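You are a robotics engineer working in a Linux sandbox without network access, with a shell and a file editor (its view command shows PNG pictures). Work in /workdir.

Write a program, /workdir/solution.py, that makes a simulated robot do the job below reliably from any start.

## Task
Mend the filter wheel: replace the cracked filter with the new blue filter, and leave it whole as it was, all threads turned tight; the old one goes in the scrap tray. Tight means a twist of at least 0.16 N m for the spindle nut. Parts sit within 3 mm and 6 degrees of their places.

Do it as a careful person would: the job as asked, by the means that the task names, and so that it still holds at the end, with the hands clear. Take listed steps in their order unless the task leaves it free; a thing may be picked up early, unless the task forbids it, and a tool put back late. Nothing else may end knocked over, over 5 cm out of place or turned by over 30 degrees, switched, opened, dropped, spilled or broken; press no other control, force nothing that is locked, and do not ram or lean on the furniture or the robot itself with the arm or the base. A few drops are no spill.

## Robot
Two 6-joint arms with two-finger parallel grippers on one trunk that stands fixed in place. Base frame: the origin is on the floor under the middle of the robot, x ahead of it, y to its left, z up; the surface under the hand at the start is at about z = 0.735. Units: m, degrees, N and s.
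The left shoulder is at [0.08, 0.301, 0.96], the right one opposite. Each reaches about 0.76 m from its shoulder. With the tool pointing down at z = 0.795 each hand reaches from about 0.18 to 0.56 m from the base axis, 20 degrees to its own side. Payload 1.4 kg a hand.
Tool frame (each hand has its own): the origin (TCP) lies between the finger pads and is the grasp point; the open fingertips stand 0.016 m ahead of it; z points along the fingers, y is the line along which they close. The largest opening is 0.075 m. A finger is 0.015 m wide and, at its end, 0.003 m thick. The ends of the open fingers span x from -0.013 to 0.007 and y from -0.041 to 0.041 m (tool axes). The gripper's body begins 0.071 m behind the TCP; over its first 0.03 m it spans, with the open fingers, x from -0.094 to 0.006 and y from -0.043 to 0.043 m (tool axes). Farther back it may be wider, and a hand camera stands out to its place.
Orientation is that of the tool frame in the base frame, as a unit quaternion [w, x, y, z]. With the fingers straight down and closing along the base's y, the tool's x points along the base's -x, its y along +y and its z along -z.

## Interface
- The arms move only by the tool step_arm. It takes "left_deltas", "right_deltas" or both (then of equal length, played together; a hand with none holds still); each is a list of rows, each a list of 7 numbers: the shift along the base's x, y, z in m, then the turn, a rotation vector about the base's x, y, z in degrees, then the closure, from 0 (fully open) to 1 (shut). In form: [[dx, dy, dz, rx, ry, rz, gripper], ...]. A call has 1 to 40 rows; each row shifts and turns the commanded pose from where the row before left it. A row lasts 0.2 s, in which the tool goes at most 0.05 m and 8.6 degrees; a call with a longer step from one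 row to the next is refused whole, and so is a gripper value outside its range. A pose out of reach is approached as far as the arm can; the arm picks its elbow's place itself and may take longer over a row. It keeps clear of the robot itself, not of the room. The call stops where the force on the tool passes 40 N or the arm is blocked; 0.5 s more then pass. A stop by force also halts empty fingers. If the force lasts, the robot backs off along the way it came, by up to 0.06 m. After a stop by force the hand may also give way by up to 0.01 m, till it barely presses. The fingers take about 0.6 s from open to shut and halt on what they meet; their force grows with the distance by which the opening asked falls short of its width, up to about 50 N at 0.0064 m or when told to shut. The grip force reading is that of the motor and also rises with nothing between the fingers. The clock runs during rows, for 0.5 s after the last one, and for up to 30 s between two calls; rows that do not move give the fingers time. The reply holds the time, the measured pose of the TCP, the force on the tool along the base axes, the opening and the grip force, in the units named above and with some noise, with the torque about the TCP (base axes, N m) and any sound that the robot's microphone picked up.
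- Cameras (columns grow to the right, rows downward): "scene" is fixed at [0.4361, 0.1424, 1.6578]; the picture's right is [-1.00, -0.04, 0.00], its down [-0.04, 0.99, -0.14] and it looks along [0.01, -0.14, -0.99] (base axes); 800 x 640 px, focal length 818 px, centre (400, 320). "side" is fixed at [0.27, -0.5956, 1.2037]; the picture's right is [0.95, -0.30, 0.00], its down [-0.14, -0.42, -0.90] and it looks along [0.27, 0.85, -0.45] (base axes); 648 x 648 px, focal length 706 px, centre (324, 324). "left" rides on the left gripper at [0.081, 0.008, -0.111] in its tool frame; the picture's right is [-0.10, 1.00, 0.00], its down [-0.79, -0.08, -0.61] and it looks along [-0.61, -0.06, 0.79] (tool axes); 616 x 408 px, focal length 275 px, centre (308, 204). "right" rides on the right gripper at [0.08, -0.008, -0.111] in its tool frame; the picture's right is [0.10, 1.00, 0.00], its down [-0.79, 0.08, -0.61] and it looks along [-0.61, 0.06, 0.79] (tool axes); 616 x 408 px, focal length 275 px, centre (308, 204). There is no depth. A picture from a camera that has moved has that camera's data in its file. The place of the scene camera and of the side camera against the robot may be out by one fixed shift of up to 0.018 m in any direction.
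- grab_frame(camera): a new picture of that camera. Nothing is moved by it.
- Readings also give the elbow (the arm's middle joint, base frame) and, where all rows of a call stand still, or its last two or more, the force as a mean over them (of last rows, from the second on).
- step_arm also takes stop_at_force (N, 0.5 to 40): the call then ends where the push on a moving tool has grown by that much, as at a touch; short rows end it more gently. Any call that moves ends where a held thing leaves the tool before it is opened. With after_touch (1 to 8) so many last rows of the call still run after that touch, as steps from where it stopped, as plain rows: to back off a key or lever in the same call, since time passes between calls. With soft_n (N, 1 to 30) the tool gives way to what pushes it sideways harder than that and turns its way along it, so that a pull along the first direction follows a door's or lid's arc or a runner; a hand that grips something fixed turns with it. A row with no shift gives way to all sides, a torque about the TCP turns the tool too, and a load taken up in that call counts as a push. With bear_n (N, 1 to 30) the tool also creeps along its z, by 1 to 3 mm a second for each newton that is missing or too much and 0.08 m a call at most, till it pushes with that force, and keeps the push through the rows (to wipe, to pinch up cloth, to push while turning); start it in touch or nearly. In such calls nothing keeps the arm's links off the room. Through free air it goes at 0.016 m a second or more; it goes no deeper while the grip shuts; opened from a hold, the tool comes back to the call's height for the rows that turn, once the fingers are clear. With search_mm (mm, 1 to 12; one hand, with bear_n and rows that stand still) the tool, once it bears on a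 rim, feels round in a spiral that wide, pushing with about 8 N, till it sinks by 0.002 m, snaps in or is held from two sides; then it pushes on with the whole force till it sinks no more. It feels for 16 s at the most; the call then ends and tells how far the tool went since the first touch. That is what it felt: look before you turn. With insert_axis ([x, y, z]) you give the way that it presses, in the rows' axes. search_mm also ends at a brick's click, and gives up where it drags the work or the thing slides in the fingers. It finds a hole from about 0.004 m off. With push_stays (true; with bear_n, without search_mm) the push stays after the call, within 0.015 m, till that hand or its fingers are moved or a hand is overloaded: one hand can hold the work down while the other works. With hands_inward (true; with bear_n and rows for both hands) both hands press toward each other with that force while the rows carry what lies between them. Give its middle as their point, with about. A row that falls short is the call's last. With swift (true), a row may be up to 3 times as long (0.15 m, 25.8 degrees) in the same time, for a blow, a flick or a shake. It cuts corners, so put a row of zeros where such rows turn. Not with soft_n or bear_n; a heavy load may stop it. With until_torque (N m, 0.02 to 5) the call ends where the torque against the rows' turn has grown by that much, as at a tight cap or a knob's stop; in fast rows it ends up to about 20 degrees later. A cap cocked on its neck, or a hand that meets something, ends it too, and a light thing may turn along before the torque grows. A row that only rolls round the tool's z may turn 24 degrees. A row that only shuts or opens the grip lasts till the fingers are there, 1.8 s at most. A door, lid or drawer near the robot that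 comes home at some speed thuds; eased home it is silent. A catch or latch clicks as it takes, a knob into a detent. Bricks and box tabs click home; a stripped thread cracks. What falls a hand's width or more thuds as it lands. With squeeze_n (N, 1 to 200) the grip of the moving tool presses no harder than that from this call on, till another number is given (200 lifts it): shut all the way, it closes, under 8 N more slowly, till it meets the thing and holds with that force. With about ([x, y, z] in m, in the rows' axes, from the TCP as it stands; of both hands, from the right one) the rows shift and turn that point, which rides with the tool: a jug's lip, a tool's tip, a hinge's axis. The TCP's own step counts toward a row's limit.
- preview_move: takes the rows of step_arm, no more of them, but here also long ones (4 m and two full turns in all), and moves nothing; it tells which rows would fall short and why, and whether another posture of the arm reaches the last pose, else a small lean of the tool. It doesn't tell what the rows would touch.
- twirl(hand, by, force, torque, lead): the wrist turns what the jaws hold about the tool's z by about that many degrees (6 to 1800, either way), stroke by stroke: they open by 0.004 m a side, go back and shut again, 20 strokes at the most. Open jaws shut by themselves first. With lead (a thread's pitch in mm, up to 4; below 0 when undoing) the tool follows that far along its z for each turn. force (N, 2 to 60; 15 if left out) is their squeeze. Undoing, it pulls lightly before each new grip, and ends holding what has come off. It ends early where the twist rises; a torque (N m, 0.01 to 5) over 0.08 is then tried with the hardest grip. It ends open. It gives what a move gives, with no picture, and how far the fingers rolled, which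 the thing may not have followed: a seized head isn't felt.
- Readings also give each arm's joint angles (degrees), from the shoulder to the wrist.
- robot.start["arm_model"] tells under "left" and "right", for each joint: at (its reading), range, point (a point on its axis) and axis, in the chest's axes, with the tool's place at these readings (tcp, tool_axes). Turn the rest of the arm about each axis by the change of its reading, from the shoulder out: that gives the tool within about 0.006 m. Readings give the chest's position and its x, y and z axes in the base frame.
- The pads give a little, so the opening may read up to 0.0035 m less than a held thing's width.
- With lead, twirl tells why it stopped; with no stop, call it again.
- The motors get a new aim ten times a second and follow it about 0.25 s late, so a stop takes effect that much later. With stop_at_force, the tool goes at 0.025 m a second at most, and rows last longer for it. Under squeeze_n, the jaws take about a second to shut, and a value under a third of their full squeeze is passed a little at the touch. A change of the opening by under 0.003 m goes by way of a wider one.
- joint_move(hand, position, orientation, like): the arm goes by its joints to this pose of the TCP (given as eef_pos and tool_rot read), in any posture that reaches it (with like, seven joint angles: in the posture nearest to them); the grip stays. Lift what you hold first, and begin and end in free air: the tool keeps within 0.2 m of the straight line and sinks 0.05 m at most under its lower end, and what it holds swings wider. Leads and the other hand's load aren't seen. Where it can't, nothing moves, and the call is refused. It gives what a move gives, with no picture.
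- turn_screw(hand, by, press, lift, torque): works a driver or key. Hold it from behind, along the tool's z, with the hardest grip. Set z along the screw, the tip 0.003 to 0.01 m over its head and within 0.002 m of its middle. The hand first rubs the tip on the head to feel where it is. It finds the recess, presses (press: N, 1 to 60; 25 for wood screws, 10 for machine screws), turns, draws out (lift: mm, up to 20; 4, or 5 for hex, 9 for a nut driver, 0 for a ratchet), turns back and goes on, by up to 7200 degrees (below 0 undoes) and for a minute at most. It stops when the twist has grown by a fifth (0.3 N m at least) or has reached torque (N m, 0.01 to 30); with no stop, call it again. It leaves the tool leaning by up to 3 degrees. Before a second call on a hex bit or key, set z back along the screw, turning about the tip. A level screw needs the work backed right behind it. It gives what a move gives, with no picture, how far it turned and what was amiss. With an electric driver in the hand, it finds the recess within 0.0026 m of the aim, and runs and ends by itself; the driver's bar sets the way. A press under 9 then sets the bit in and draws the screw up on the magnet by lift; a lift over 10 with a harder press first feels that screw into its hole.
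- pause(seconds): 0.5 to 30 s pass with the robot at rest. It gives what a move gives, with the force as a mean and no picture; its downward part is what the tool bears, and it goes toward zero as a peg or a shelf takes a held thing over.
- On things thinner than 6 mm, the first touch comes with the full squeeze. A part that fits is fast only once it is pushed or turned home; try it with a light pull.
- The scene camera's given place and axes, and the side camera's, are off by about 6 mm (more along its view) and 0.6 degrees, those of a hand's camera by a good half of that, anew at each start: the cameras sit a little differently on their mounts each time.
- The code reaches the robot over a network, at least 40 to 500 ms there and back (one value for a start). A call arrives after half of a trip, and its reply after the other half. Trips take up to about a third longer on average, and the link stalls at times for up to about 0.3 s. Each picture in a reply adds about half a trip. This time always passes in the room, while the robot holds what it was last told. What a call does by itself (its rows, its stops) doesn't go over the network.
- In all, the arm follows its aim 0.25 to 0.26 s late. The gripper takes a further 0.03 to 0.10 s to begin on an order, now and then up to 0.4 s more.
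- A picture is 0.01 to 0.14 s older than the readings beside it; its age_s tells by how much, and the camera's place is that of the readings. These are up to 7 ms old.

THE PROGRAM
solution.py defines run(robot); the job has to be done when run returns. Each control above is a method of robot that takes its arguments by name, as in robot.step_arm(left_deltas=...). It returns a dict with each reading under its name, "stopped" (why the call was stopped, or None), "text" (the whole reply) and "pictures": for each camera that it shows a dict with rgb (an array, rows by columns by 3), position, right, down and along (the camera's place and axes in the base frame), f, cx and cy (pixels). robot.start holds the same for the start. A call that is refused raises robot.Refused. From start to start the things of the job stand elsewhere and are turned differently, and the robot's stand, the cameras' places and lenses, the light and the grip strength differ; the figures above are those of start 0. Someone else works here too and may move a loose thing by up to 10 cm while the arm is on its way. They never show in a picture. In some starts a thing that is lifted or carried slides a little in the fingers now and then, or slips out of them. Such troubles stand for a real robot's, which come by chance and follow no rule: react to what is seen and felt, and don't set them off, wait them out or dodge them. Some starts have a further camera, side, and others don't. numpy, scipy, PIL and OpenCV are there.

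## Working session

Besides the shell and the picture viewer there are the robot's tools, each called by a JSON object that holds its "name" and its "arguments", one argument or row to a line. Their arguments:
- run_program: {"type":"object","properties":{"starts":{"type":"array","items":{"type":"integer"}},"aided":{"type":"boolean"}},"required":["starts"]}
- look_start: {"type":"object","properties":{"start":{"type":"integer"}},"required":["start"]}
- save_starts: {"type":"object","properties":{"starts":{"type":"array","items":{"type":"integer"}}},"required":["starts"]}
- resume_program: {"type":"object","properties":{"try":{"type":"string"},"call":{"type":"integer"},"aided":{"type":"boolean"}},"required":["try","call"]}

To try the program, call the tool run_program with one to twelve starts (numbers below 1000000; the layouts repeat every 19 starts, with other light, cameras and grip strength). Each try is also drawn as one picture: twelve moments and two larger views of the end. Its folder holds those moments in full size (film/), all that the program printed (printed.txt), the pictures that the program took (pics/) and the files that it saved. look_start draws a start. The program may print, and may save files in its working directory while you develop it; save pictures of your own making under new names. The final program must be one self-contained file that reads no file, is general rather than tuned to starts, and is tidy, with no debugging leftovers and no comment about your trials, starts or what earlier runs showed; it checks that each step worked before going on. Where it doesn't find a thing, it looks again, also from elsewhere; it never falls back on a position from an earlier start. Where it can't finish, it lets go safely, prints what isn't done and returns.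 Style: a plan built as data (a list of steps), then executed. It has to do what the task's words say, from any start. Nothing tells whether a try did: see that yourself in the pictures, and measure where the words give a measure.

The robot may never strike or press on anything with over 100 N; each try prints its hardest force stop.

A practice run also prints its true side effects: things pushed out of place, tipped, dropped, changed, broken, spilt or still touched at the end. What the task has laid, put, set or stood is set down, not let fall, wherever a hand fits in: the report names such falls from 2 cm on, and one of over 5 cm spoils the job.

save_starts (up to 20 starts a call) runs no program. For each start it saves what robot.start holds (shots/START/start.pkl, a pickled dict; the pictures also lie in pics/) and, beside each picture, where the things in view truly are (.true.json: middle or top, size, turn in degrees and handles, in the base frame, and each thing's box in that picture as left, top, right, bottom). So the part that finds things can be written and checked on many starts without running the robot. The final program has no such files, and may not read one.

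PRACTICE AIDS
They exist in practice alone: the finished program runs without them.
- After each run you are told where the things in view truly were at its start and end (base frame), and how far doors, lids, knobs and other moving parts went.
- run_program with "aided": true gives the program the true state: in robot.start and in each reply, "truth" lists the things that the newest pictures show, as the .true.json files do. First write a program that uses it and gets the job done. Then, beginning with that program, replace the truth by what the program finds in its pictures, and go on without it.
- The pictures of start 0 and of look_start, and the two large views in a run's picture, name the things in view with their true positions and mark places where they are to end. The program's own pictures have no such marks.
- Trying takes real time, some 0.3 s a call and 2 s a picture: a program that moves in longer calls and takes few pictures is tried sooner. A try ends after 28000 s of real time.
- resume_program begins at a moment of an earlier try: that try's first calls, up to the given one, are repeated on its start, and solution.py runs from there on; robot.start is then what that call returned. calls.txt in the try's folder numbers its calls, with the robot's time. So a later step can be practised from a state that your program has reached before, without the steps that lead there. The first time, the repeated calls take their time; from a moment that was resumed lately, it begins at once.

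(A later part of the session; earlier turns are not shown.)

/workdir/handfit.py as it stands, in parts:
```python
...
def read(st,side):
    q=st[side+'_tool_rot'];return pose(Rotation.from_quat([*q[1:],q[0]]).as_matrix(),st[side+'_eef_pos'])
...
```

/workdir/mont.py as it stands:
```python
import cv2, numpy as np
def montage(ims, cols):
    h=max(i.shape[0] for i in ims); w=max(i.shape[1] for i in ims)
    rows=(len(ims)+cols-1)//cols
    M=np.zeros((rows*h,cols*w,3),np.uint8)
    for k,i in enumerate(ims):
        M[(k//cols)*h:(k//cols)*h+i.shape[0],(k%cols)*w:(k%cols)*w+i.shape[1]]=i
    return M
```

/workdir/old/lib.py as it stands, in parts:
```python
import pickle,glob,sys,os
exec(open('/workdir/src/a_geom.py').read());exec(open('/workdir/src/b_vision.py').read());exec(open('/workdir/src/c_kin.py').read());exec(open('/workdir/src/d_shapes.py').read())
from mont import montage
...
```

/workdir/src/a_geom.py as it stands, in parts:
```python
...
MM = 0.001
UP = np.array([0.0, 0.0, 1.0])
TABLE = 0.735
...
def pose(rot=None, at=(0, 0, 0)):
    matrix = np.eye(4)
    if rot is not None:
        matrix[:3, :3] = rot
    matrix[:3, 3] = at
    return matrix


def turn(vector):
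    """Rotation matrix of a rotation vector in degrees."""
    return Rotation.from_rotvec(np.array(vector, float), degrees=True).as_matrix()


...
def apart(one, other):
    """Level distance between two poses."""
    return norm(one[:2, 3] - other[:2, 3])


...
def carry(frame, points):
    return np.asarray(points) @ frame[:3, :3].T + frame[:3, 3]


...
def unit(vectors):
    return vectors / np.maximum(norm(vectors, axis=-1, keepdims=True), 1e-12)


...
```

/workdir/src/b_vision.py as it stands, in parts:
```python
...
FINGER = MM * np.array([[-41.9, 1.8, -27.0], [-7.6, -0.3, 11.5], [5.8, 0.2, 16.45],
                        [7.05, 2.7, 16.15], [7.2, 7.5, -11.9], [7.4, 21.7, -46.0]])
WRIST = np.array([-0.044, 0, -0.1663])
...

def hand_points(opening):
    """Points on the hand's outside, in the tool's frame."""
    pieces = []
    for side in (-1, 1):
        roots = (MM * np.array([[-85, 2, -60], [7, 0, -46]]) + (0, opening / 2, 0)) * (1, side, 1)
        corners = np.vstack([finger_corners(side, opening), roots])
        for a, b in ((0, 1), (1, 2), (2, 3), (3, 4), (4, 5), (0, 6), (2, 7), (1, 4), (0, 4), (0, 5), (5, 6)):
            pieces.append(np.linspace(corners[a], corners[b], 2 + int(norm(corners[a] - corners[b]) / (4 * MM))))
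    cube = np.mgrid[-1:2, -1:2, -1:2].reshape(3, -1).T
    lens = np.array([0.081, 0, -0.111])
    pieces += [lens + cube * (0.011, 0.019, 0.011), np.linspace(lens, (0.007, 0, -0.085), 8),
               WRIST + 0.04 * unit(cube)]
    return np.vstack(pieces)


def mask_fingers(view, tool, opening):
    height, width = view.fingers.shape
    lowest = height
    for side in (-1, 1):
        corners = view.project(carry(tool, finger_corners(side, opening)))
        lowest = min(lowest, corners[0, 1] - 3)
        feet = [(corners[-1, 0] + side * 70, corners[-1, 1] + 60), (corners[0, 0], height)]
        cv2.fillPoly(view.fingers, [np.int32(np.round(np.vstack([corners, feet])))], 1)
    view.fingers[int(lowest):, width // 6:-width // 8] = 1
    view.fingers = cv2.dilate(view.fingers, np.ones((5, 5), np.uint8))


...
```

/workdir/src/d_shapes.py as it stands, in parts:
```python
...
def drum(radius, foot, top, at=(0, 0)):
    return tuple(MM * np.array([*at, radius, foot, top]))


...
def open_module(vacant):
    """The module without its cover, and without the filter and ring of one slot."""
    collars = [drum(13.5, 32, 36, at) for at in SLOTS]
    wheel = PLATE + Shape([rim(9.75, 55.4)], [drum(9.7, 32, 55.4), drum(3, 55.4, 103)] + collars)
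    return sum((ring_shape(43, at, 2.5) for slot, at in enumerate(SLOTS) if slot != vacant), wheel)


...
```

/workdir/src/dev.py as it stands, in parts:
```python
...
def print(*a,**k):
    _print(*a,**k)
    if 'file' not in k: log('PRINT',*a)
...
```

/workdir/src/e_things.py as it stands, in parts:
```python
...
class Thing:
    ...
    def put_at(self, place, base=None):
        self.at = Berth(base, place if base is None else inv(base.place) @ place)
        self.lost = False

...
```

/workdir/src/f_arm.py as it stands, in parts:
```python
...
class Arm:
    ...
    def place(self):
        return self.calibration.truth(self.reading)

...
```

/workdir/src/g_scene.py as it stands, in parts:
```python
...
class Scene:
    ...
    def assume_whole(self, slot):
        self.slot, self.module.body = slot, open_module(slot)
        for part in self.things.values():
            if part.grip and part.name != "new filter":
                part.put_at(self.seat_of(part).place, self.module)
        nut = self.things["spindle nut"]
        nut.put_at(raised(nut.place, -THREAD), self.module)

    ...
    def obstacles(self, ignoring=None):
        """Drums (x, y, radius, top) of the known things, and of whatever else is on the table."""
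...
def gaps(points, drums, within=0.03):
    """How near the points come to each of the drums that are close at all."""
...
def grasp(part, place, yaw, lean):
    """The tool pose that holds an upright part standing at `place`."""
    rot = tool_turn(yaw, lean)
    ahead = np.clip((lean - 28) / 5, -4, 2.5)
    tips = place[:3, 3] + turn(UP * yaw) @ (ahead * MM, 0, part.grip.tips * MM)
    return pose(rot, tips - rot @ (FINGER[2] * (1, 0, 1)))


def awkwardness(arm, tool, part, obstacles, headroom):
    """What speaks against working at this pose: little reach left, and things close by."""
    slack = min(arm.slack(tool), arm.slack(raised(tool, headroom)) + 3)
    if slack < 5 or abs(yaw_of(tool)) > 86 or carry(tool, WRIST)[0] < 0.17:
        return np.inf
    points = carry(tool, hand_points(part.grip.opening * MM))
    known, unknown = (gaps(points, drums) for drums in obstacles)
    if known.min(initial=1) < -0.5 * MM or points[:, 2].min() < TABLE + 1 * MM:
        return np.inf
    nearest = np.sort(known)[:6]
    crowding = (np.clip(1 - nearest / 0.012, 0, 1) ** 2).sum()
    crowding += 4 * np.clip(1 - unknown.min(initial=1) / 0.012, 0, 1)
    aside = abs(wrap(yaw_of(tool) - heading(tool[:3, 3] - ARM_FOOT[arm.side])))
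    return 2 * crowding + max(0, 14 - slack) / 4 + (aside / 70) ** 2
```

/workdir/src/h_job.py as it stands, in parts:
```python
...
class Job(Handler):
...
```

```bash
LOOKOUTS = [("left", (0.38, 0.08, 1.0), -35, 27), ("left", (0.33, 0.26, 1.0), -10, 24),
            ("left", (0.27, 0.32, 0.98), 10, 0), ("left", (0.29, 0.08, 0.98), -45, 0),
            ("left", (0.46, 0.2, 1.0), -15, 30), ("left", (0.36, 0.44, 1.0), 15, 22),
            ("right", (0.4, -0.2, 0.98), 15, 27), ("right", (0.3, -0.2, 0.98), 15, 5)]
NUDGES = MM * np.array([(0, 0), (0, 0), (1.2, 0), (-1.2, 0), (0, 1), (0, -1), (2.3, 0), (-2.3, 0)])


class Handler:
    """Finding, picking and placing with either arm."""

    def __init__(self, robot):
        self.scene = Scene()
        self.arms = {side: Arm(robot, side) for side in ("left", "right")}
        self.cameras = [FixedCamera(robot, name) for name in ("scene", "side")
                        if name in robot.start["pictures"]]

    # ---- getting about

    def travel(self, arm, goal):
        """Up, across and down to a pose, no higher than it takes to pass over everything."""
        start, points = arm.place, hand_points(arm.opening)
        if arm.load:
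            points = np.vstack([points, carry(arm.load.at.local, rim(arm.load.radius, 0, spacing=4)[0])])
        obstacles = self.scene.obstacles(arm.load) if not self.scene.module.lost else ()
        count = 2 + int(max(apart(start, goal) / 0.015, angle_between(start, goal) / 10))
        low = min(start[2, 3], goal[2, 3])
        for height in np.arange(low, low + 0.2, 0.01):
            ends = [raised(end, max(0, height - end[2, 3])) for end in (start, goal)]
            if all(gaps(carry(tool, points), drums).min(initial=1) > 0.012
                   for tool in between(*ends, count) for drums in obstacles):
                break
        if ends[0][2, 3] > start[2, 3] + 0.002:
            arm.move(ends[0], 0.02)
        arm.move(ends[1])
        if ends[1][2, 3] > goal[2, 3] + 0.002:
            arm.move(goal, 0.015)

    def go_home(self, *arms):
        for arm in arms or self.arms.values():
            if norm(arm.place[:3, 3] - arm.home[:3, 3]) > 0.04:
                self.travel(arm, arm.home)

    def engage(self, side):
        """The arm of this side, ready for work, with the other one out of its way."""
        arm = self.arms[side]
        self.go_home(*(other for other in self.arms.values() if other is not arm))
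        for yaw in (0, 25, -25):
            if arm.mount is None:
                arm.move(arm.home @ spun(yaw))
                arm.find_camera()
        if arm.mount is None:
            raise Mishap(f"the {side} camera does not show the fingers clearly")
        if not arm.aligned and not self.scene.module.lost:
            self.study_module(arm)
        return arm

    def study_module(self, arm, asides=(0, 35, -35, 15, -15)):
        """Look at the module from several sides, which calibrates the arm."""
        module, views = self.scene.module, []
        for aside in asides:
            yaw = heading(module.place[:3, 3] - ARM_FOOT[arm.side]) + aside
            for lean in range(12, 46, 4):
                back = 0.24 * np.tan(np.radians(lean + 21))
                lens = module.place[:3, 3] + turn(UP * yaw) @ (-back, 0, 0.27)
                tool = pose(tool_turn(yaw, lean), lens) @ shift(*-arm.mount[:3, 3])
                if arm.slack(tool) > 10 and carry(tool, WRIST)[0] > 0.19 and len(views) < 3:
                    self.travel(arm, tool)
                    view = self.scene.observe(arm)
                    if view.sure:
                        self.scene.map_table(view)
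                        views.append(view)
                    break
        if len(views) < 2:
            raise Mishap(f"the {arm.side} camera does not find the module")
        return views

    def pictures(self):
        """Pictures of the table, from one place after another."""
        self.go_home()
        for camera in self.cameras:
            yield self.scene.observe(camera)
        for side, at, yaw, lean in LOOKOUTS:
            arm = self.engage(side)
            arm.jaws(FULL_OPENING)
            self.travel(arm, pose(tool_turn(yaw, lean), at))
            yield self.scene.observe(arm)

    def find(self, *things):
        """Look around until none of these things is lost."""
        pictures = self.pictures()
        while missing := [thing for thing in things if thing.lost]:
            view = next(pictures, None)
            if view is None:
                raise Mishap(f"the {missing[0].name} is nowhere to be seen")
            if not self.scene.module.lost:
                self.scene.map_table(view)
                for thing in missing:
                    if thing.lost:
                        self.scene.locate(view, thing)

    def check(self, arm, thing):
        """Look at a thing from where the hand is, and bring its place up to date."""
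        for _ in range(2):
            if self.scene.locate(self.scene.observe(arm), thing):
                return
        thing.lost = True
        raise Mishap(f"the {thing.name} is not where it was")

    # ---- choosing

    def spots(self, part, wish):
        """Free places on the table that the left hand reaches with ease, the handiest first."""
        reach = norm(BENCH[:, :2] - ARM_FOOT["left"][:2], axis=1)
        spare = self.scene.room(part) - part.radius * MM
        cost = norm(BENCH[:, :2] - wish, axis=1) + 5 * np.maximum(0.05 - spare, 0)
        cost[(spare < 0.025) | (reach < 0.24) | (reach > 0.47) | (BENCH[:, 0] < 0.26)] = np.inf
        while np.isfinite(cost.min()):
            spot = BENCH[cost.argmin()]
            yield Berth(None, pose(part.place[:3, :3] if tilt_of(part.place) < 1 else None, spot))
            cost[norm(BENCH - spot, axis=1) < 0.04] = np.inf

    def choose(self, part, source, berth):
        """The best (side, yaw, lean) for taking a part from a place to a berth, or None."""
        obstacles, best, least = self.scene.obstacles(part), None, np.inf
        seated = berth.base is self.scene.module
        turning = 0.5 * (YAWS[:, None] != YAWS)
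        for side, arm in self.arms.items():
            for lean in LEANS:
                basic = lean / 8 + (1.5 if side == "right" else 0)
                if basic > least or seated and (lean > STEEPEST_AT_SEAT or side == "right"):
                    break
                take, give = ([awkwardness(arm, grasp(part, place, yaw, lean), part, obstacles,
                                           HOVER + on_module * part.lead_in * MM) for yaw in YAWS]
                              for place, on_module in ((source.place, source.base is self.scene.module),
                                                       (berth.place, seated)))
                cost = basic + np.add.outer(take, give) + turning
                if cost.min() < least:
                    least, best = cost.min(), (side, YAWS[cost.min(1).argmin()], lean)
        return best

    def best_turn(self, arm, part, berth):
        """The berth, turned as suits the hand and as little against the part as it can be."""
        obstacles, held = self.scene.obstacles(part), inv(part.at.local)
        step = part.period if part.period and berth.base is self.scene.module else 10
        change = heading(part.place[:3, 0]) - heading(berth.place[:3, 0])
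        first = step * np.round(change / step) if part.period else change
        options = [Berth(berth.base, berth.local @ spun(first + more)) for more in np.arange(0, 360, step)]
        cost = [awkwardness(arm, option.place @ held, part, obstacles, 0.03) + (0.5 if index else 0)
                for index, option in enumerate(options)]
        if not np.isfinite(min(cost)):
            raise Mishap(f"the {part.name} cannot be put there as it is held")
        return options[np.argmin(cost)]

    # ---- picking

    def close_in(self, arm, part, yaw, lean):
        """Bring the open fingers round a part, steering by the hand's camera."""
        arm.jaws(part.grip.opening * MM)
        self.travel(arm, raised(grasp(part, part.place, yaw, lean), HOVER))
        for height, leeway in ((0.03, 0.02), (0.018, 0.008), (0.007, 0.004), (0, 0.004), (0, 0.004), (0, 0.004)):
            expected = part.place
            self.check(arm, part)
            if apart(part.place, expected) > leeway:
                raise Mishap(f"the {part.name} has moved")
            goal = raised(grasp(part, part.place, yaw, lean), height)
            if norm(goal[:3, 3] - arm.place[:3, 3]) < 0.9 * MM:
                break
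            arm.move(goal, 0.008 if height > 0.01 else 0.004)

    def shut_on(self, arm, part, squeeze=None):
        arm.jaws(0, squeeze_n=squeeze or part.grip.squeeze)
        if abs(arm.opening / MM - part.grip.width) > 3:
            arm.jaws(part.grip.opening * MM)
            raise Mishap(f"the fingers did not close on the {part.name}")

    def take_hold(self, arm, part):
        """Note how the part sits in the shut fingers."""
        view = self.scene.observe(arm)
        fit = track(view, part.shape, part.place, JUST_GRIPPED, self.scene.screens(part))
        part.put_at(fit.place if fit.share > 0.4 else part.place, arm)
        arm.load = part

    def pick(self, part, side, yaw, lean):
        arm = self.engage(side)
        guided = part.lead_in * MM if part.base is self.scene.module else 0
        self.close_in(arm, part, yaw, lean)
        self.shut_on(arm, part)
        self.take_hold(arm, part)
        arm.follow([arm.place] + between(arm.place, raised(arm.place, guided + 0.02), 5 + int(guided / 0.004)))
        return arm

    def mind_grip(self, arm, part):
        """Look, and note it if the part has slid in the fingers. Tells whether it has."""
        view = self.scene.observe(arm)
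        fit = track(view, part.shape, part.place, SLID, self.scene.screens(part), (9, 7, 5, 4, 3, 2, 2))
        if fit.share < 0.45:
            raise Mishap(f"the {part.name} sits askew in the fingers")
        slid = norm(fit.place[:3, 3] - part.place[:3, 3]) > 1.2 * MM or angle_between(fit.place, part.place) > 3
        if slid:
            part.put_at(fit.place, arm)
        return slid

    # ---- placing

    def over(self, part, berth, height):
        """The tool pose that has the held part this high over a berth."""
        return raised(berth.place, height) @ inv(part.at.local)

    def let_go(self, arm, part, berth):
        arm.load = None
        arm.jaws(part.grip.opening * MM)
        part.put_at(berth.place, berth.base)
        arm.move(raised(arm.place, 0.035), 0.007)

    def set_down(self, arm, part, berth):
        """Stand the held part on the table or in the tray."""
        berth = self.best_turn(arm, part, berth)
        self.travel(arm, self.over(part, berth, 0.04))
        self.mind_grip(arm, part)
        if berth.base is self.scene.tray:
            expected = berth.place
            self.check(arm, berth.base)
            if apart(berth.place, expected) > 0.02:
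                raise Mishap("the scrap tray has moved")
        arm.move(self.over(part, berth, 0.02), 0.008)
        arm.move(self.over(part, berth, 0.007), 0.004)
        if arm.feel(-0.025):
            raise Mishap(f"the {part.name} met nothing to stand on")
        self.let_go(arm, part, berth)

    def insert(self, arm, part, berth):
        """Lower the held part into or onto its seat in the module."""
        berth, mouth = self.best_turn(arm, part, berth), part.lead_in * MM
        self.travel(arm, self.over(part, berth, mouth + 0.035))
        for nudge in NUDGES:
            self.mind_grip(arm, part)
            aside = pose(at=turn(UP * yaw_of(arm.place)) @ (*nudge, 0))
            for height in (0.016, 0.009, 0.005, 0.003, 0.003, 0.003):
                goal = aside @ self.over(part, berth, mouth + height)
                if height < 0.005 and apart(goal, arm.place) < 0.35 * MM:
                    break
                arm.move(goal, 0.005)
                if not self.scene.observe(arm).sure:
                    raise Mishap("the module is not in sight")
            arm.feel(berth.place[2, 3] - part.place[2, 3] - 0.005)
            if part.place[2, 3] - berth.place[2, 3] < 2.2 * MM:
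                return self.let_go(arm, part, berth)
            arm.move(raised(arm.place, berth.place[2, 3] + mouth + 0.025 - part.place[2, 3]), 0.005)
        raise Mishap(f"the {part.name} does not go onto its seat")

    def transfer(self, part, berth, choice):
        arm = part.base if isinstance(part.base, Arm) else self.pick(part, *choice)
        (self.insert if berth.base is self.scene.module else self.set_down)(arm, part, berth)
        return arm

    def bring(self, part, berths):
        """Take a part to the first of these berths that one grip serves, else by way of a spot
        where it is set down and gripped anew."""
        if isinstance(part.base, Arm):
            return self.transfer(part, berths[0], None)
        for berth in berths:
            if choice := self.choose(part, part.at, berth):
                return self.transfer(part, berth, choice)
        for spot in islice(self.spots(part, HANDOVER), 6):
            first = self.choose(part, part.at, spot)
            if first and any(self.choose(part, spot, berth) for berth in berths):
                self.check(self.transfer(part, spot, first), part)
                return self.bring(part, berths)
        raise Mishap(f"no grip takes the {part.name} to its place")


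# ---------------------------------------------------------------- the job

STROKE = 120
NUT_SQUEEZE = 35
ENOUGH_TWIST = 0.24
ATTEMPTS = 6


class Job(Handler):

    def survey(self, *things):
        scene = self.scene
        self.find(scene.module)
        strength = [[] for _ in SLOTS]
        for view in self.study_module(self.engage("left")) if scene.slot is None else ():
            glasses = np.c_[SLOTS, np.full(len(SLOTS), 55)] * MM
            covered = hidden(glasses, carry(inv(scene.module.place), view.eye), [drum(29, 60, 108)])
            for slot in np.flatnonzero(~covered):
                strength[slot].append(glass_colour(view, carry(scene.module.place, glasses[slot])))
        if scene.slot is None:
            strength = [max((value for value in seen if value is not None), default=1) for seen in strength]
            if min(strength) > 0.25:
                raise Mishap("no filter looks cracked")
            scene.assume_whole(int(np.argmin(strength)))
        self.find(*things)

    def turn_nut(self, arm, nut, degrees, rise=0.0, **options):
        """Turn the hand about the spindle, following the thread."""
        axis, start = nut.place, arm.place
        shares = np.linspace(0, 1, 1 + int(np.ceil(abs(degrees) / 7.5)))
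        arm.follow([raised(axis @ spun(degrees * share) @ inv(axis) @ start, rise * share)
                    for share in shares], **options)

    def stance(self, arm, nut):
        """The middle yaw and the lean with which the hand can make whole strokes."""
        yaw = np.clip(heading(nut.place[:3, 3] - ARM_FOOT[arm.side]), -25, 25)
        for lean in LEANS:
            if all(arm.slack(raised(grasp(nut, nut.place, yaw + aside, lean), height)) > 8
                   for aside in (-STROKE / 2, 0, STROKE / 2) for height in (0, 0.03)):
                return yaw, lean
        raise Mishap("the nut is out of reach")

    def strokes(self, arm, nut, way, count):
        """Grip the nut anew for one stroke after another; `way` is +1 to undo, -1 to do up."""
        yaw, lean = self.stance(arm, nut)
        yaw -= way * STROKE / 2
        self.close_in(arm, nut, yaw, lean)
        for _ in range(count):
            self.shut_on(arm, nut, NUT_SQUEEZE)
            yield
            arm.jaws(nut.grip.opening * MM)
            self.turn_nut(arm, nut, yaw - yaw_of(arm.place))
            for _ in range(3):
                self.check(arm, nut)
                goal = grasp(nut, nut.place, yaw, lean)
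                error = norm(goal[:3, 3] - arm.place[:3, 3])
                arm.move(goal, 0.004)
                if error < 2 * MM:
                    break

    def unscrew(self, nut):
        arm = self.engage("left")
        for _ in self.strokes(arm, nut, 1, 40):
            self.turn_nut(arm, nut, STROKE, PITCH * STROKE / 360)
            if nut.place[2, 3] - self.scene.seat_of(nut).place[2, 3] > -2 * MM:
                foot, start = nut.place, arm.place
                if arm.feel(0.010, limit=3 * MM):
                    nut.put_at(raised(foot, arm.place[2, 3] - start[2, 3]), arm)
                    arm.load = nut
                    return arm.move(raised(arm.place, 0.02), 0.005)
        raise Mishap("the nut does not come off")

    def set_aside(self, part):
        self.find(part)
        self.check(self.bring(part, list(islice(self.spots(part, LAY_BY), 3))), part)

    def scrap(self, part):
        tray = self.scene.tray
        self.find(part, tray)
        self.bring(part, [Berth(tray, shift(z=0.004))])

    def fit(self, part):
        self.find(part)
        self.check(self.bring(part, [self.scene.seat_of(part)]), part)

    def tighten(self, nut):
        arm = self.engage("left")
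        for _ in self.strokes(arm, nut, -1, 30):
            arm.follow([arm.place, raised(arm.place, -1 * MM)])
            self.turn_nut(arm, nut, -STROKE, -PITCH * STROKE / 360, until_torque=ENOUGH_TWIST)
            if arm.stopped and nut.place[2, 3] - self.scene.seat_of(nut).place[2, 3] < -THREAD + 1 * MM:
                arm.jaws(nut.grip.opening * MM)
                return arm.move(raised(arm.place, 0.04), 0.008)
        raise Mishap("the nut does not get tight")

    def withdraw(self):
        self.go_home()

    def recover(self):
        """After a mishap: hands up, and whatever they hold onto the table."""
        for arm in self.arms.values():
            if arm.place[2, 3] < TABLE + 0.15:
                if not arm.load:
                    arm.jaws(max(arm.opening + 0.008, 0.034))
                arm.move(raised(arm.place, min(0.07, TABLE + 0.16 - arm.place[2, 3])), 0.005)
            if arm.load:
                self.set_down(arm, arm.load, next(self.spots(arm.load, HANDOVER)))

    def perform(self, action, *names):
        """Carry out one step of the plan, with further attempts; tells whether it worked."""
        for attempt in range(ATTEMPTS):
            try:
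                if attempt:
                    self.recover()
                action(self, *(self.scene.things[name] for name in names))
                return True
            except Mishap as mishap:
                print(f"{describe(action, *names)}: {mishap}")
        return False


PLAN = [
    (Job.survey, "scrap tray", "new filter"),
    (Job.unscrew, "spindle nut"),
    (Job.set_aside, "spindle nut"),
    (Job.set_aside, "belt pulley"),
    (Job.set_aside, "wheel cover"),
    (Job.set_aside, "baffle ring"),
    (Job.scrap, "cracked filter"),
    (Job.fit, "new filter"),
    (Job.fit, "baffle ring"),
    (Job.fit, "wheel cover"),
    (Job.fit, "belt pulley"),
    (Job.fit, "spindle nut"),
    (Job.tighten, "spindle nut"),
    (Job.withdraw,),
]


def describe(action, *names):
    return f"{action.__name__.replace('_', ' ')} {', '.join(names)}".strip()


def run(robot):
    job = Job(robot)
    for index, step in enumerate(PLAN):
        if not job.perform(*step):
            job.perform(Job.recover)
            job.perform(Job.withdraw)
            print("Not done:", "; ".join(describe(*left) for left in PLAN[index:]))
            return
    print("Done.")
E
sed -i 's/^from functools import cached_property/from functools import cached_property\nfrom itertools import islice/' src/a_geom.py
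sed -i 's/^CORNERS = \[/PITCH, THREAD = 1 * MM, 6 * MM\nCORNERS = [/' src/d_shapes.py
cat > src/dev.py <<'E'


# ================================================================ development harness
import pickle, time, sys, os
np.set_printoptions(precision=2,suppress=True,linewidth=220)
LOG=open('log.txt','w'); SHOTS=[]; DEV=dict(n=0,truth=[],job=None,clock=0)
def log(*a): print(*a,file=LOG,flush=True)
class Count:
    def __init__(s,robot): s._r=robot;s.start=robot.start;s.Refused=robot.Refused
    def __getattr__(s,k):
        if k.startswith('_'): raise AttributeError(k)
        f=getattr(s._r,k)
        def g(**kw):
            DEV['n']+=1;r=f(**kw);DEV['reply']=r;DEV['clock']=r.get('clock',DEV['clock'])
            if k=='grab_frame': DEV['truth']=r.get('truth',[])
            return r
        return g
def _rel(p):
    m=DEV['job'].scene.module
    return (p[:3,3]-(m.place[:3,3] if m.at else 0))*1e3
_send=Arm.send
def send(s,rows,**k):
    before=s.place
    try: _send(s,rows,**k)
    finally:
        r=DEV['reply'];who=sys._getframe(1)
        while who.f_code.co_name in('follow','move','send'): who=who.f_back
        extra=''.join(' | '+l for l in r['text'].split('\n') if l and not l.startswith(('left_','right_','chest','clock','left joint','right joint')))
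        log(f"{DEV['n']:4d} t{DEV['clock']:.0f} {s.side[0]} {who.f_code.co_name} n{len(rows)} cmd{np.sum(rows,0)[:3]*1e3} got{(s.place-before)[:3,3]*1e3} at{_rel(s.place)} y{yaw_of(s.place):.0f} l{180-tilt_of(s.place):.0f} F{np.array(r[s.side+'_wrist_force'])} Mz{s.twist:.2f} w{s.opening*1e3:.1f}"+(f" STOP {s.stopped}" if s.stopped else '')+extra[:200])
Arm.send=send
_track=track;FITS=[]
def track(view,shape,guess,spread,others=(),*a,**k):
    f=_track(view,shape,guess,spread,others,*a,**k)
    view.fits=getattr(view,'fits',[])+[(shape,f,others,view.camera)]
    who=sys._getframe(1).f_code.co_name
    if who!='search': log(f"       fit {who} share{f.share:.2f} n{f.count} d{(f.place-guess)[:3,3]*1e3} turn{turn_of(f.place[:3,:3]@guess[:3,:3].T)}")
    return f
_search=search
def search(view,thing,*a,**k):
    n=len(getattr(view,'fits',[]));f=_search(view,thing,*a,**k);tried=getattr(view,'fits',[])[n:]
    if f: log(f"       {thing.name} share{f.share:.2f} n{f.count} tries{len(tried)}"+(f" d{(f.place-thing.place)[:3,3]*1e3} turn{turn_of(f.place[:3,:3]@thing.place[:3,:3].T)}" if thing.at else f" at{f.place[:3,3]}"))
    else: log(f"       {thing.name} NOT FOUND {[round(float(t[1].share),2) for t in tried][:8]}")
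    if tried: view.fits=view.fits[:n]+[tried[-1] if f else max(tried,key=lambda t:t[1].share)]
    return f
_observe=Scene.observe
def flush():
    v=DEV.pop('view',None)
    if v is None: return
    marks=[];c=v.camera
    for shape,f,others,cam in getattr(v,'fits',[]):
        v.camera=cam;marks.append(v.project(carry(f.place,shape.outline(v,f.place,others)[0])).astype(np.float32))
    v.camera=c
    SHOTS.append(dict(v.meta,rgb=cv2.imencode('.png',v.rgb)[1].tobytes(),camera=c,given=v.given,fingers=cv2.imencode('.png',v.fingers)[1].tobytes(),f=v.focal,centre=v.centre,marks=marks,sure=v.sure))
def observe(s,camera):
    flush();who=sys._getframe(1)
    if who.f_code.co_name=='check': who=who.f_back
    name=getattr(camera,'side',None) or camera.name
    log(f"{DEV['n']+1:4d} look#{len(SHOTS)} {name} {who.f_code.co_name}")
    v=_observe(s,camera);DEV['view']=v
    v.meta=dict(tag=f"{name[0]}:{who.f_code.co_name}",call=DEV['n'],truth=DEV['truth'],step=DEV.get('step'),slot=s.slot,tool=getattr(camera,'place',None),opening=getattr(camera,'opening',0),
        places={k:(t.place,getattr(t.base,'name',None) or getattr(t.base,'side',None),t.lost) for k,t in s.things.items() if t.at})
    load=getattr(camera,'load',None);M=[t for t in DEV['truth'] if t['name']=='filter module']
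    if load and M:
        c=carry(load.place,(0,0,load.height*MM/2))-s.module.place[:3,3]
        T=[t for t in DEV['truth'] if load.name.split()[-1] in t['name'] and t['name']!='filter module']
        R=turn(UP*wrap(heading(s.module.place[:3,0])-M[0]['yaw'],180))
        E=[(c-R@(np.array(t['centre'])-(*M[0]['centre'][:2],TABLE)),t) for t in T]
        if E: e,t=min(E,key=lambda e:norm(e[0]));log(f"       belief-truth {t['name']} {e*1e3} tilt{t['tilt']}/{tilt_of(load.place):.1f}")
    return v
Scene.observe=observe
_choose=Handler.choose
def choose(s,part,source,berth):
    t=time.time();c=_choose(s,part,source,berth);log(f"       choose {part.name} {source.place[:2,3]}->{berth.place[:2,3]}: {c} {time.time()-t:.1f}s");return c
Handler.choose=choose
class Saver(pickle.Pickler):
    def persistent_id(s,o):
        if isinstance(o,Count): return ('robot',)
        if isinstance(o,type) and o.__name__ in('Job','Scene','Arm','FixedCamera','Calibration','Thing','Berth','Grip','Shape'): return ('cls',o.__name__)
        if callable(o) and getattr(o,'__name__','')=='<lambda>': return ('none',)
def save_state(job,index):
    with open(f'state_{index}.pkl','wb') as f: Saver(f).dump((job,DEV['n']))
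def load_state(path,robot):
    class L(pickle.Unpickler):
        def persistent_load(s,p): return robot if p[0]=='robot' else globals()[p[1]] if p[0]=='cls' else None
    job,DEV['n']=L(open(path,'rb')).load()
    for k,new in make_things().items():
        old=job.scene.things[k];old.__dict__.update({a:b for a,b in new.__dict__.items() if a not in('at','lost')})
    if job.scene.slot is not None: job.scene.module.body=open_module(job.scene.slot)
    return job
_print=print
def print(*a,**k):
    _print(*a,**k)
    if 'file' not in k: log('PRINT',*a)
def run(robot):
    robot=Count(robot);t0=time.time()
    job=DEV['job']=load_state(f'/workdir/runs/{RESUME[0]}/state_{RESUME[1]}.pkl',robot) if RESUME else Job(robot)
    try:
        for index,step in list(enumerate(PLAN))[RESUME[1] if RESUME else 0:UNTIL]:
            DEV['step']=index;save_state(job,index);log(f"STEP {index} {describe(*step)} call {DEV['n']} real {time.time()-t0:.0f}s")
            if not job.perform(*step):
                job.perform(Job.recover);job.perform(Job.withdraw);print('Not done from',describe(*step));return
        save_state(job,UNTIL or len(PLAN));log(f"STEP end call {DEV['n']}")
        if 'extra' in globals(): extra(job)
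        print(f"Done t={DEV['clock']:.0f} calls={DEV['n']} pics={len(SHOTS)}")
    finally:
        flush();pickle.dump(SHOTS,open('shots.pkl','wb'))
E
cat > build.sh <<'E'
# sh build.sh final | sh build.sh [RESUME python expr] [UNTIL] [extra file]
cat src/[a-z]_*.py > solution.py
if [ "$1" != final ]; then cat src/dev.py >> solution.py; echo "RESUME=${1:-None};UNTIL=${2:-None}" >> solution.py; [ -n "$3" ] && cat $3 >> solution.py; fi
python3 -m py_compile solution.py
E
sed -i "s#^exec(open('/workdir/src/a_geom.py').*#for _f in sorted(glob.glob('/workdir/src/[a-z]_*.py')): exec(open(_f).read())#" lib.py
sed -i "s/np.frombuffer(s\['rgb'\],np.uint8),1)/np.frombuffer(s['rgb'],np.uint8),1)/" show.py
cat > t.py <<'E'
from lib import *
import time
class R: start=pickle.load(open('shots/0/start.pkl','rb'))
job=Job(R());sc=job.scene;sc.bare[:]=True
LAY={0:(.49,.202,-94,.583,.045,.535,-.134),6:(.545,.126,-77,.541,-.026,.55,-.2),7:(.528,.209,-24,.381,.11,.55,-.1),9:(.539,.185,-87,.689,-.205,.70,-.06),14:(.434,.322,-32,.52,-.087,.6,-.2),3:(.531,.198,-142,.496,-.033,.6,-.15),5:(.541,.162,-86,.76,.084,.558,-.142)}
for k,(x,y,yaw,fx,fy,tx,ty) in LAY.items():
    T=sc.things;sc.module.put_at(pose(turn(UP*yaw),(x,y,TABLE)));sc.assume_whole(4);T['new filter'].put_at(shift(fx,fy,TABLE));sc.tray.put_at(shift(tx,ty,TABLE)@spun(20))
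    o=f"{k} stance{job.stance(job.arms['left'],T['spindle nut'])}";t=time.time()
    for n in('spindle nut','belt pulley','wheel cover','baffle ring'):
        p=T[n];b=next(job.spots(p,LAY_BY));o+=f" {n[:3]}{job.choose(p,p.at,b)}";p.put_at(b.place)
    p=T['cracked filter'];tb=Berth(sc.tray,shift(z=.004));b=next(job.spots(p,HANDOVER))
    o+=f"\n   crk {job.choose(p,p.at,tb)} {job.choose(p,p.at,b)} {job.choose(p,b,tb)}";p.lost=True
    p=T['new filter'];s=sc.seat_of(p);o+=f" new {job.choose(p,p.at,s)} {job.choose(p,p.at,b)} {job.choose(p,b,s)}"
    print(o.replace('np.int64','').replace('np.float64',''),f"{time.time()-t:.1f}s")
E
python3 t.py
```

```text
0 stance((-12.83881627990081), 10) spi('left', (0), 10) bel('left', (-10), 10) whe('left', (0), 10) baf('left', (10), 10)
   crk ('left', (-10), 45) ('left', (-80), 10) ('right', (30), 10) new ('left', (-20), 25) ('left', (-30), 29) ('left', (-80), 10) 4.8s
6 stance((-19.73610253604431), 19) spi('left', (-10), 19) bel('left', (-20), 19) whe('left', (10), 22) baf('left', (-70), 10)
   crk ('right', (30), 37) ('left', (-60), 10) ('right', (30), 10) new ('left', (-30), 25) ('left', (-40), 29) ('left', (-60), 10) 5.0s
7 stance((-11.003540851749516), 10) spi('left', (0), 10) bel('left', (-10), 10) whe('left', (10), 13) baf('left', (-10), 10)
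   crk ('left', (-40), 41) ('left', (-70), 10) ('right', (30), 16) new ('left', (-10), 10) ('left', (-40), 10) ('left', (-70), 10) 3.8s
9 stance((-13.500257227056688), 10) spi('left', (0), 13) bel('left', (-10), 16) whe('left', (0), 16) baf('left', (-70), 10)
   crk ('right', (20), 51) ('left', (-70), 10) ('right', (20), 51) new None ('right', (10), 41) ('left', (-70), 10) 5.4s
14 stance((3.3664606634297622), 10) spi('left', (10), 10) bel('left', (20), 10) whe('left', (0), 10) baf('left', (-20), 10)
   crk ('right', (60), 51) ('left', (-20), 10) ('right', (20), 22) new None ('right', (30), 10) ('left', (-20), 10) 4.3s
3 stance((-12.21931292321936), 10) spi('left', (0), 13) bel('left', (-10), 13) whe('left', (10), 13) baf('left', (30), 10)
   crk None ('left', (20), 10) ('right', (20), 22) new ('left', (-30), 25) ('left', (-40), 22) ('left', (-50), 10) 4.5s
5 stance((-16.008306421359766), 13) spi('left', (0), 16) bel('left', (-10), 16) whe('left', (0), 16) baf('left', (-70), 10)
   crk ('right', (20), 45) ('left', (-70), 10) ('right', (30), 16) new None None ('left', (-70), 10) 5.6s
```

```bash
cd /workdir && python3 - <<'E'
p='src/h_job.py';s=open(p).read()
s=s.replace('''        seated = berth.base is self.scene.module
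        turning''','''        ends = [(end.place, end.base is self.scene.module) for end in (source, berth)]
        seated = any(on_module for _, on_module in ends)
        turning''')
s=s.replace('''                              for place, on_module in ((source.place, source.base is self.scene.module),
                                                       (berth.place, seated)))''','''                              for place, on_module in ends)''')
open(p,'w').write(s)
E
cat > t2.py <<'E'
from lib import *
class R: start=pickle.load(open('shots/0/start.pkl','rb'))
job=Job(R());sc=job.scene;sc.bare[:]=True
T=sc.things;sc.module.put_at(pose(turn(UP*-90),(.5,.2,TABLE)));sc.assume_whole(4)
for n in('spindle nut','belt pulley','wheel cover'):T[n].lost=True
for n in('baffle ring','cracked filter'):
    p=T[n];ob=sc.obstacles(p)
    for yaw in range(0,-91,-10):
        tool=grasp(p,p.place,yaw,13);g=np.sort(gaps(carry(tool,hand_points(p.grip.opening*MM)),ob[0]))[:7]
        print(n,yaw,g*1e3,round(awkwardness(job.arms['left'],tool,p,ob,.06),2),(tool[:3,3]-p.place[:3,3])*1e3)
    p.lost=True
E
python3 t2.py
```

```text
baffle ring 0 [5.51 5.51 5.8  5.8  7.36 7.36 7.58] 2.88 [-1.05  0.   20.33]
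baffle ring -10 [5.89 5.94 6.62 6.67 7.19 7.58 7.88] 2.42 [-1.03  0.18 20.33]
baffle ring -20 [4.4  6.77 6.82 7.58 7.67 7.72 7.75] 2.35 [-0.99  0.36 20.33]
baffle ring -30 [-0.12  5.47  5.52  7.58  7.7   7.88  8.67] 3.99 [-0.91  0.52 20.33]
baffle ring -40 [ 4.05  4.1   4.17  5.62  7.58  7.88 10.  ] 3.81 [-0.8   0.67 20.33]
baffle ring -50 [ 3.99  4.04  5.03  7.26  7.58  7.88 10.  ] 3.53 [-0.67  0.8  20.33]
baffle ring -60 [ 4.62  4.67  6.42  7.58  7.88  9.18 10.  ] 2.98 [-0.52  0.91 20.33]
baffle ring -70 [ 7.47  7.58  7.62  7.88  8.42  9.75 10.  ] 1.95 [-0.36  0.99 20.33]
baffle ring -80 [ 7.58  7.88  8.92 10.   10.55 10.6  11.36] 1.64 [-0.18  1.03 20.33]
baffle ring -90 [ 6.79  7.58  7.88  8.67  9.27  9.51 10.  ] inf [ 0.    1.05 20.33]
cracked filter 0 [4.5  6.65 6.65 7.25 7.25 8.84 8.84] 2.38 [-1.05  0.   25.83]
cracked filter -10 [4.5  6.62 6.67 6.93 8.07 9.   9.17] 2.28 [-1.03  0.18 25.83]
cracked filter -20 [0.65 4.5  6.65 6.66 7.25 9.   9.47] 3.81 [-0.99  0.36 25.83]
cracked filter -30 [0.69 4.5  7.19 7.25 7.39 7.79 8.1 ] 3.78 [-0.91  0.52 25.83]
cracked filter -40 [4.5  5.38 5.87 6.77 7.53 9.   9.21] 2.83 [-0.8   0.67 25.83]
cracked filter -50 [ 4.5   5.02  5.07  6.18  9.   10.   10.33] 3.04 [-0.67  0.8  25.83]
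cracked filter -60 [ 4.5   5.38  5.83  6.62  9.   10.9  11.34] 2.89 [-0.52  0.91 25.83]
cracked filter -70 [ 4.5   6.93  6.98  7.81  9.    9.47 11.81] 2.58 [-0.36  0.99 25.83]
cracked filter -80 [ 4.5   8.41  9.    9.21  9.25  9.4  10.  ] 2.28 [-0.18  1.03 25.83]
cracked filter -90 [ 4.5   7.19  7.25  7.42  8.1   9.   12.5 ] inf [ 0.    1.05 25.83]
```

```bash
cd /workdir && python3 - <<'E'
p='src/b_vision.py';s=open(p).read()
a=s.index("def hand_points(");b=s.index("def mask_fingers(")
s=s[:a]+'''def finger_skin():
    """Points all over one shut finger, about 3 mm apart."""
    corners = np.vstack([FINGER, MM * np.array([[-85, 2, -60], [7, 0, -60], [-60, 15, -60]])])
    shares = np.array([(a, b, 40 - a - b) for a in range(41) for b in range(41 - a)]) / 40
    faces = ((1, 2, 3), (1, 3, 4), (0, 1, 4), (0, 4, 5), (0, 5, 8), (0, 6, 8), (0, 1, 2), (0, 2, 7), (0, 6, 7))
    points = np.vstack([FINGER] + [shares @ corners[list(face)] for face in faces])
    return points[np.unique(np.floor(points / (3.5 * MM)), axis=0, return_index=True)[1]]


SKIN = finger_skin()


def hand_points(opening):
    """Points on the fingers, the camera with its stalk, and the wrist, in the tool's frame."""
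    cube = np.mgrid[-1:2, -1:2, -1:2].reshape(3, -1).T
    lens = np.array([0.081, 0, -0.111])
    return np.vstack([(SKIN + (0, opening / 2, 0)) * (1, side, 1) for side in (-1, 1)]
                     + [lens + cube * (0.011, 0.019, 0.011), np.linspace(lens, (0, 0, -0.111), 8),
                        WRIST + 0.04 * unit(cube)])


'''+s[b:]
open(p,'w').write(s)
E
python3 t2.py; python3 t.py; python3 -c "
from lib import *
print(len(SKIN))"
```

```text
baffle ring 0 [5.9  5.9  5.95 5.95 7.21 7.21 7.6 ] 2.73 [-1.05  0.   20.33]
baffle ring -10 [6.46 6.47 6.51 6.52 7.21 7.6  7.9 ] 2.28 [-1.03  0.18 20.33]
baffle ring -20 [5.4  6.71 6.76 7.28 7.3  7.6  7.88] 2.26 [-0.99  0.36 20.33]
baffle ring -30 [1.02 5.59 5.64 7.59 7.6  7.9  9.39] 3.63 [-0.91  0.52 20.33]
baffle ring -40 [ 2.36  3.67  3.72  5.28  7.6   7.9  10.  ] 4.48 [-0.8   0.67 20.33]
baffle ring -50 [ 3.46  3.51  4.86  4.88  7.6   7.9  10.  ] 4.19 [-0.67  0.8  20.33]
baffle ring -60 [ 5.02  5.07  5.82  5.9   7.6   7.9  10.  ] 3.32 [-0.52  0.91 20.33]
baffle ring -70 [ 6.57  6.99  7.04  7.6   7.9   8.36 10.  ] 2.43 [-0.36  0.99 20.33]
baffle ring -80 [ 7.09  7.6   7.9  10.   10.03 10.12 11.61] 1.88 [-0.18  1.03 20.33]
baffle ring -90 [ 5.79  7.6   7.9   9.39  9.44 10.   10.  ] inf [ 0.    1.05 20.33]
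cracked filter 0 [4.5  6.76 6.76 6.81 6.81 8.74 8.74] 2.48 [-1.05  0.   25.83]
cracked filter -10 [4.5  6.11 6.7  6.71 8.29 8.34 9.  ] 2.42 [-1.03  0.18 25.83]
cracked filter -20 [2.42 4.5  6.11 6.43 6.71 8.49 8.54] 3.54 [-0.99  0.36 25.83]
cracked filter -30 [-0.72  4.5   7.47  7.52  7.67  7.72  7.73] inf [-0.91  0.52 25.83]
cracked filter -40 [ 1.99  4.5   5.48  5.53  7.22  9.   10.26] 3.92 [-0.8   0.67 25.83]
cracked filter -50 [ 4.5   4.52  4.61  4.62  6.02  9.   10.25] 3.96 [-0.67  0.8  25.83]
cracked filter -60 [ 4.5   5.19  5.24  6.28  6.44  9.   11.43] 3.5 [-0.52  0.91 25.83]
cracked filter -70 [ 4.5   6.94  7.38  7.49  7.81  9.   11.46] 2.72 [-0.36  0.99 25.83]
cracked filter -80 [ 4.5   6.82  9.    9.25  9.4  10.49 10.54] 2.4 [-0.18  1.03 25.83]
cracked filter -90 [ 4.5   5.51  7.67  7.72  7.73  9.   12.5 ] inf [ 0.    1.05 25.83]
0 stance((-12.83881627990081), 10) spi('left', (0), 10) bel('left', (-10), 10) whe('left', (0), 10) baf('left', (10), 10)
   crk None ('left', (-80), 10) ('right', (30), 10) new ('left', (-30), 25) ('left', (-30), 29) ('left', (-80), 10) 5.7s
6 stance((-19.73610253604431), 19) spi('left', (-10), 19) bel('left', (-20), 19) whe('left', (10), 22) baf('left', (-70), 10)
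   crk None ('left', (-60), 10) ('right', (30), 10) new ('left', (-30), 25) ('left', (-40), 29) ('left', (-60), 10) 5.2s
7 stance((-11.003540851749516), 10) spi('left', (0), 10) bel('left', (-10), 10) whe('left', (10), 13) baf('left', (-10), 10)
   crk None ('left', (-10), 10) ('right', (30), 16) new ('left', (-10), 10) ('left', (-40), 10) ('left', (-10), 10) 5.1s
9 stance((-13.500257227056688), 10) spi('left', (0), 13) bel('left', (-10), 16) whe('left', (0), 16) baf('left', (20), 13)
   crk None ('left', (-70), 10) ('right', (20), 51) new None ('right', (10), 41) ('left', (-70), 10) 6.3s
14 stance((3.3664606634297622), 10) spi('left', (10), 10) bel('left', (20), 10) whe('left', (0), 10) baf('left', (-20), 10)
   crk None ('left', (-20), 10) ('right', (20), 22) new None ('right', (30), 10) ('left', (-20), 10) 5.2s
3 stance((-12.21931292321936), 10) spi('left', (0), 13) bel('left', (-10), 13) whe('left', (10), 13) baf('left', (30), 10)
   crk None ('left', (30), 10) ('right', (20), 22) new ('left', (-30), 22) ('left', (-40), 22) ('left', (-50), 10) 5.2s
5 stance((-16.008306421359766), 13) spi('left', (0), 16) bel('left', (-10), 16) whe('left', (0), 16) baf('left', (-70), 10)
   crk None ('left', (-70), 10) ('right', (30), 16) new None None ('left', (-70), 10) 6.1s
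688
```

```bash
cd /workdir && python3 - <<'E'
p='src/g_scene.py';s=open(p).read()
s=s.replace("    points = carry(tool, hand_points(part.grip.opening * MM))\n","    points = carry(tool, np.vstack([hand_points(gap * MM) for gap in (part.grip.opening, part.grip.width)]))\n")
open(p,'w').write(s)
p='src/d_shapes.py';s=open(p).read()
s=s.replace("drum(3, 55.4, 103)] + collars)","drum(3, 55.4, 103)] + collars,\n                          walls=[drum(6, 55.4, 103)])")
open(p,'w').write(s)
E
python3 t.py | head -8; sh build.sh
```

```text
0 stance((-12.83881627990081), 10) spi('left', (0), 10) bel('left', (-10), 10) whe('left', (0), 10) baf('left', (0), 10)
   crk None ('left', (-10), 19) ('right', (30), 10) new ('left', (-20), 25) ('left', (-30), 29) ('left', (-10), 19) 11.8s
6 stance((-19.73610253604431), 19) spi('left', (-10), 19) bel('left', (-20), 19) whe('left', (10), 22) baf('left', (20), 10)
   crk None ('left', (-60), 10) ('right', (30), 10) new ('left', (-30), 25) ('left', (-40), 29) ('left', (-60), 10) 9.6s
7 stance((-11.003540851749516), 10) spi('left', (0), 10) bel('left', (-10), 10) whe('left', (10), 13) baf('left', (-10), 10)
   crk None ('left', (-70), 10) ('right', (30), 16) new ('left', (-70), 10) ('left', (-40), 10) ('left', (-70), 10) 10.7s
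9 stance((-13.500257227056688), 10) spi('left', (0), 13) bel('left', (-10), 16) whe('left', (0), 16) baf('left', (10), 10)
   crk None ('left', (-70), 10) ('right', (20), 51) new None ('right', (10), 41) ('left', (-70), 10) 11.3s
```

{"name": "run_program", "arguments": {
  "starts": [0],
  "aided": true
}}

```text
start 0: the program ran to its end; ended at 1109 s after 879 calls; force stops 0; side effects: none; picture: runs/019_start0/film.png
truly, at the start (base frame, m): filter module middle [0.49, 0.202, 0.786], turned -94.0 degrees; blue filter middle [0.583, 0.045, 0.744], turned -150.0 degrees; baffle ring middle [0.445, 0.205, 0.786], turned -94.0 degrees; teal filter middle [0.465, 0.165, 0.776], turned -94.0 degrees; baffle ring middle [0.465, 0.165, 0.786], turned -94.0 degrees; green filter middle [0.51, 0.162, 0.776], turned -94.0 degrees; baffle ring middle [0.51, 0.162, 0.786], turned -94.0 degrees; yellow filter middle [0.535, 0.199, 0.776], turned -94.0 degrees; baffle ring middle [0.535, 0.199, 0.786], turned -94.0 degrees; red filter middle [0.515, 0.239, 0.776], turned -94.0 degrees; baffle ring middle [0.515, 0.239, 0.786], turned -94.0 degrees; purple filter middle [0.47, 0.242, 0.776], turned -94.0 degrees; baffle ring middle [0.47, 0.242, 0.786], turned -94.0 degrees; wheel cover middle [0.49, 0.202, 0.801], turned -94.0 degrees; belt pulley middle [0.49, 0.202, 0.818], turned -94.0 degrees; spindle nut middle [0.49, 0.202, 0.834], turned -94.0 degrees
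truly, at the end (base frame, m): filter module middle [0.49, 0.202, 0.786], turned -94.0 degrees; blue filter middle [0.444, 0.205, 0.776], turned -157.0 degrees; baffle ring middle [0.445, 0.205, 0.786], turned -93.0 degrees; teal filter middle [0.465, 0.165, 0.776], turned -94.0 degrees; baffle ring middle [0.465, 0.165, 0.786], turned -93.0 degrees; green filter middle [0.51, 0.162, 0.776], turned -94.0 degrees; baffle ring middle [0.509, 0.162, 0.786], turned -94.0 degrees; yellow filter middle [0.535, 0.199, 0.776], turned -94.0 degrees; baffle ring middle [0.534, 0.199, 0.786], turned -94.0 degrees; red filter middle [0.515, 0.239, 0.776], turned -94.0 degrees; baffle ring middle [0.514, 0.239, 0.786], turned -94.0 degrees; purple filter middle [0.47, 0.242, 0.776], turned -94.0 degrees; baffle ring middle [0.47, 0.242, 0.786], turned -94.0 degrees; wheel cover middle [0.385, -0.011, 0.745], turned -94.0 degrees; belt pulley middle [0.41, 0.374, 0.742], turned -94.0 degrees; spindle nut middle [0.328, 0.305, 0.744], turned -121.0 degrees
fit new filter: the new filter does not go onto its seat
fit baffle ring: the baffle ring is not where it was
fit wheel cover: the module is not in sight
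fit wheel cover: the module is not in sight
fit wheel cover: the module is not in sight
fit wheel cover: the module is not in sight
fit wheel cover: the module is not in sight
fit wheel cover: the module is not in sight
Not done from fit wheel cover
```

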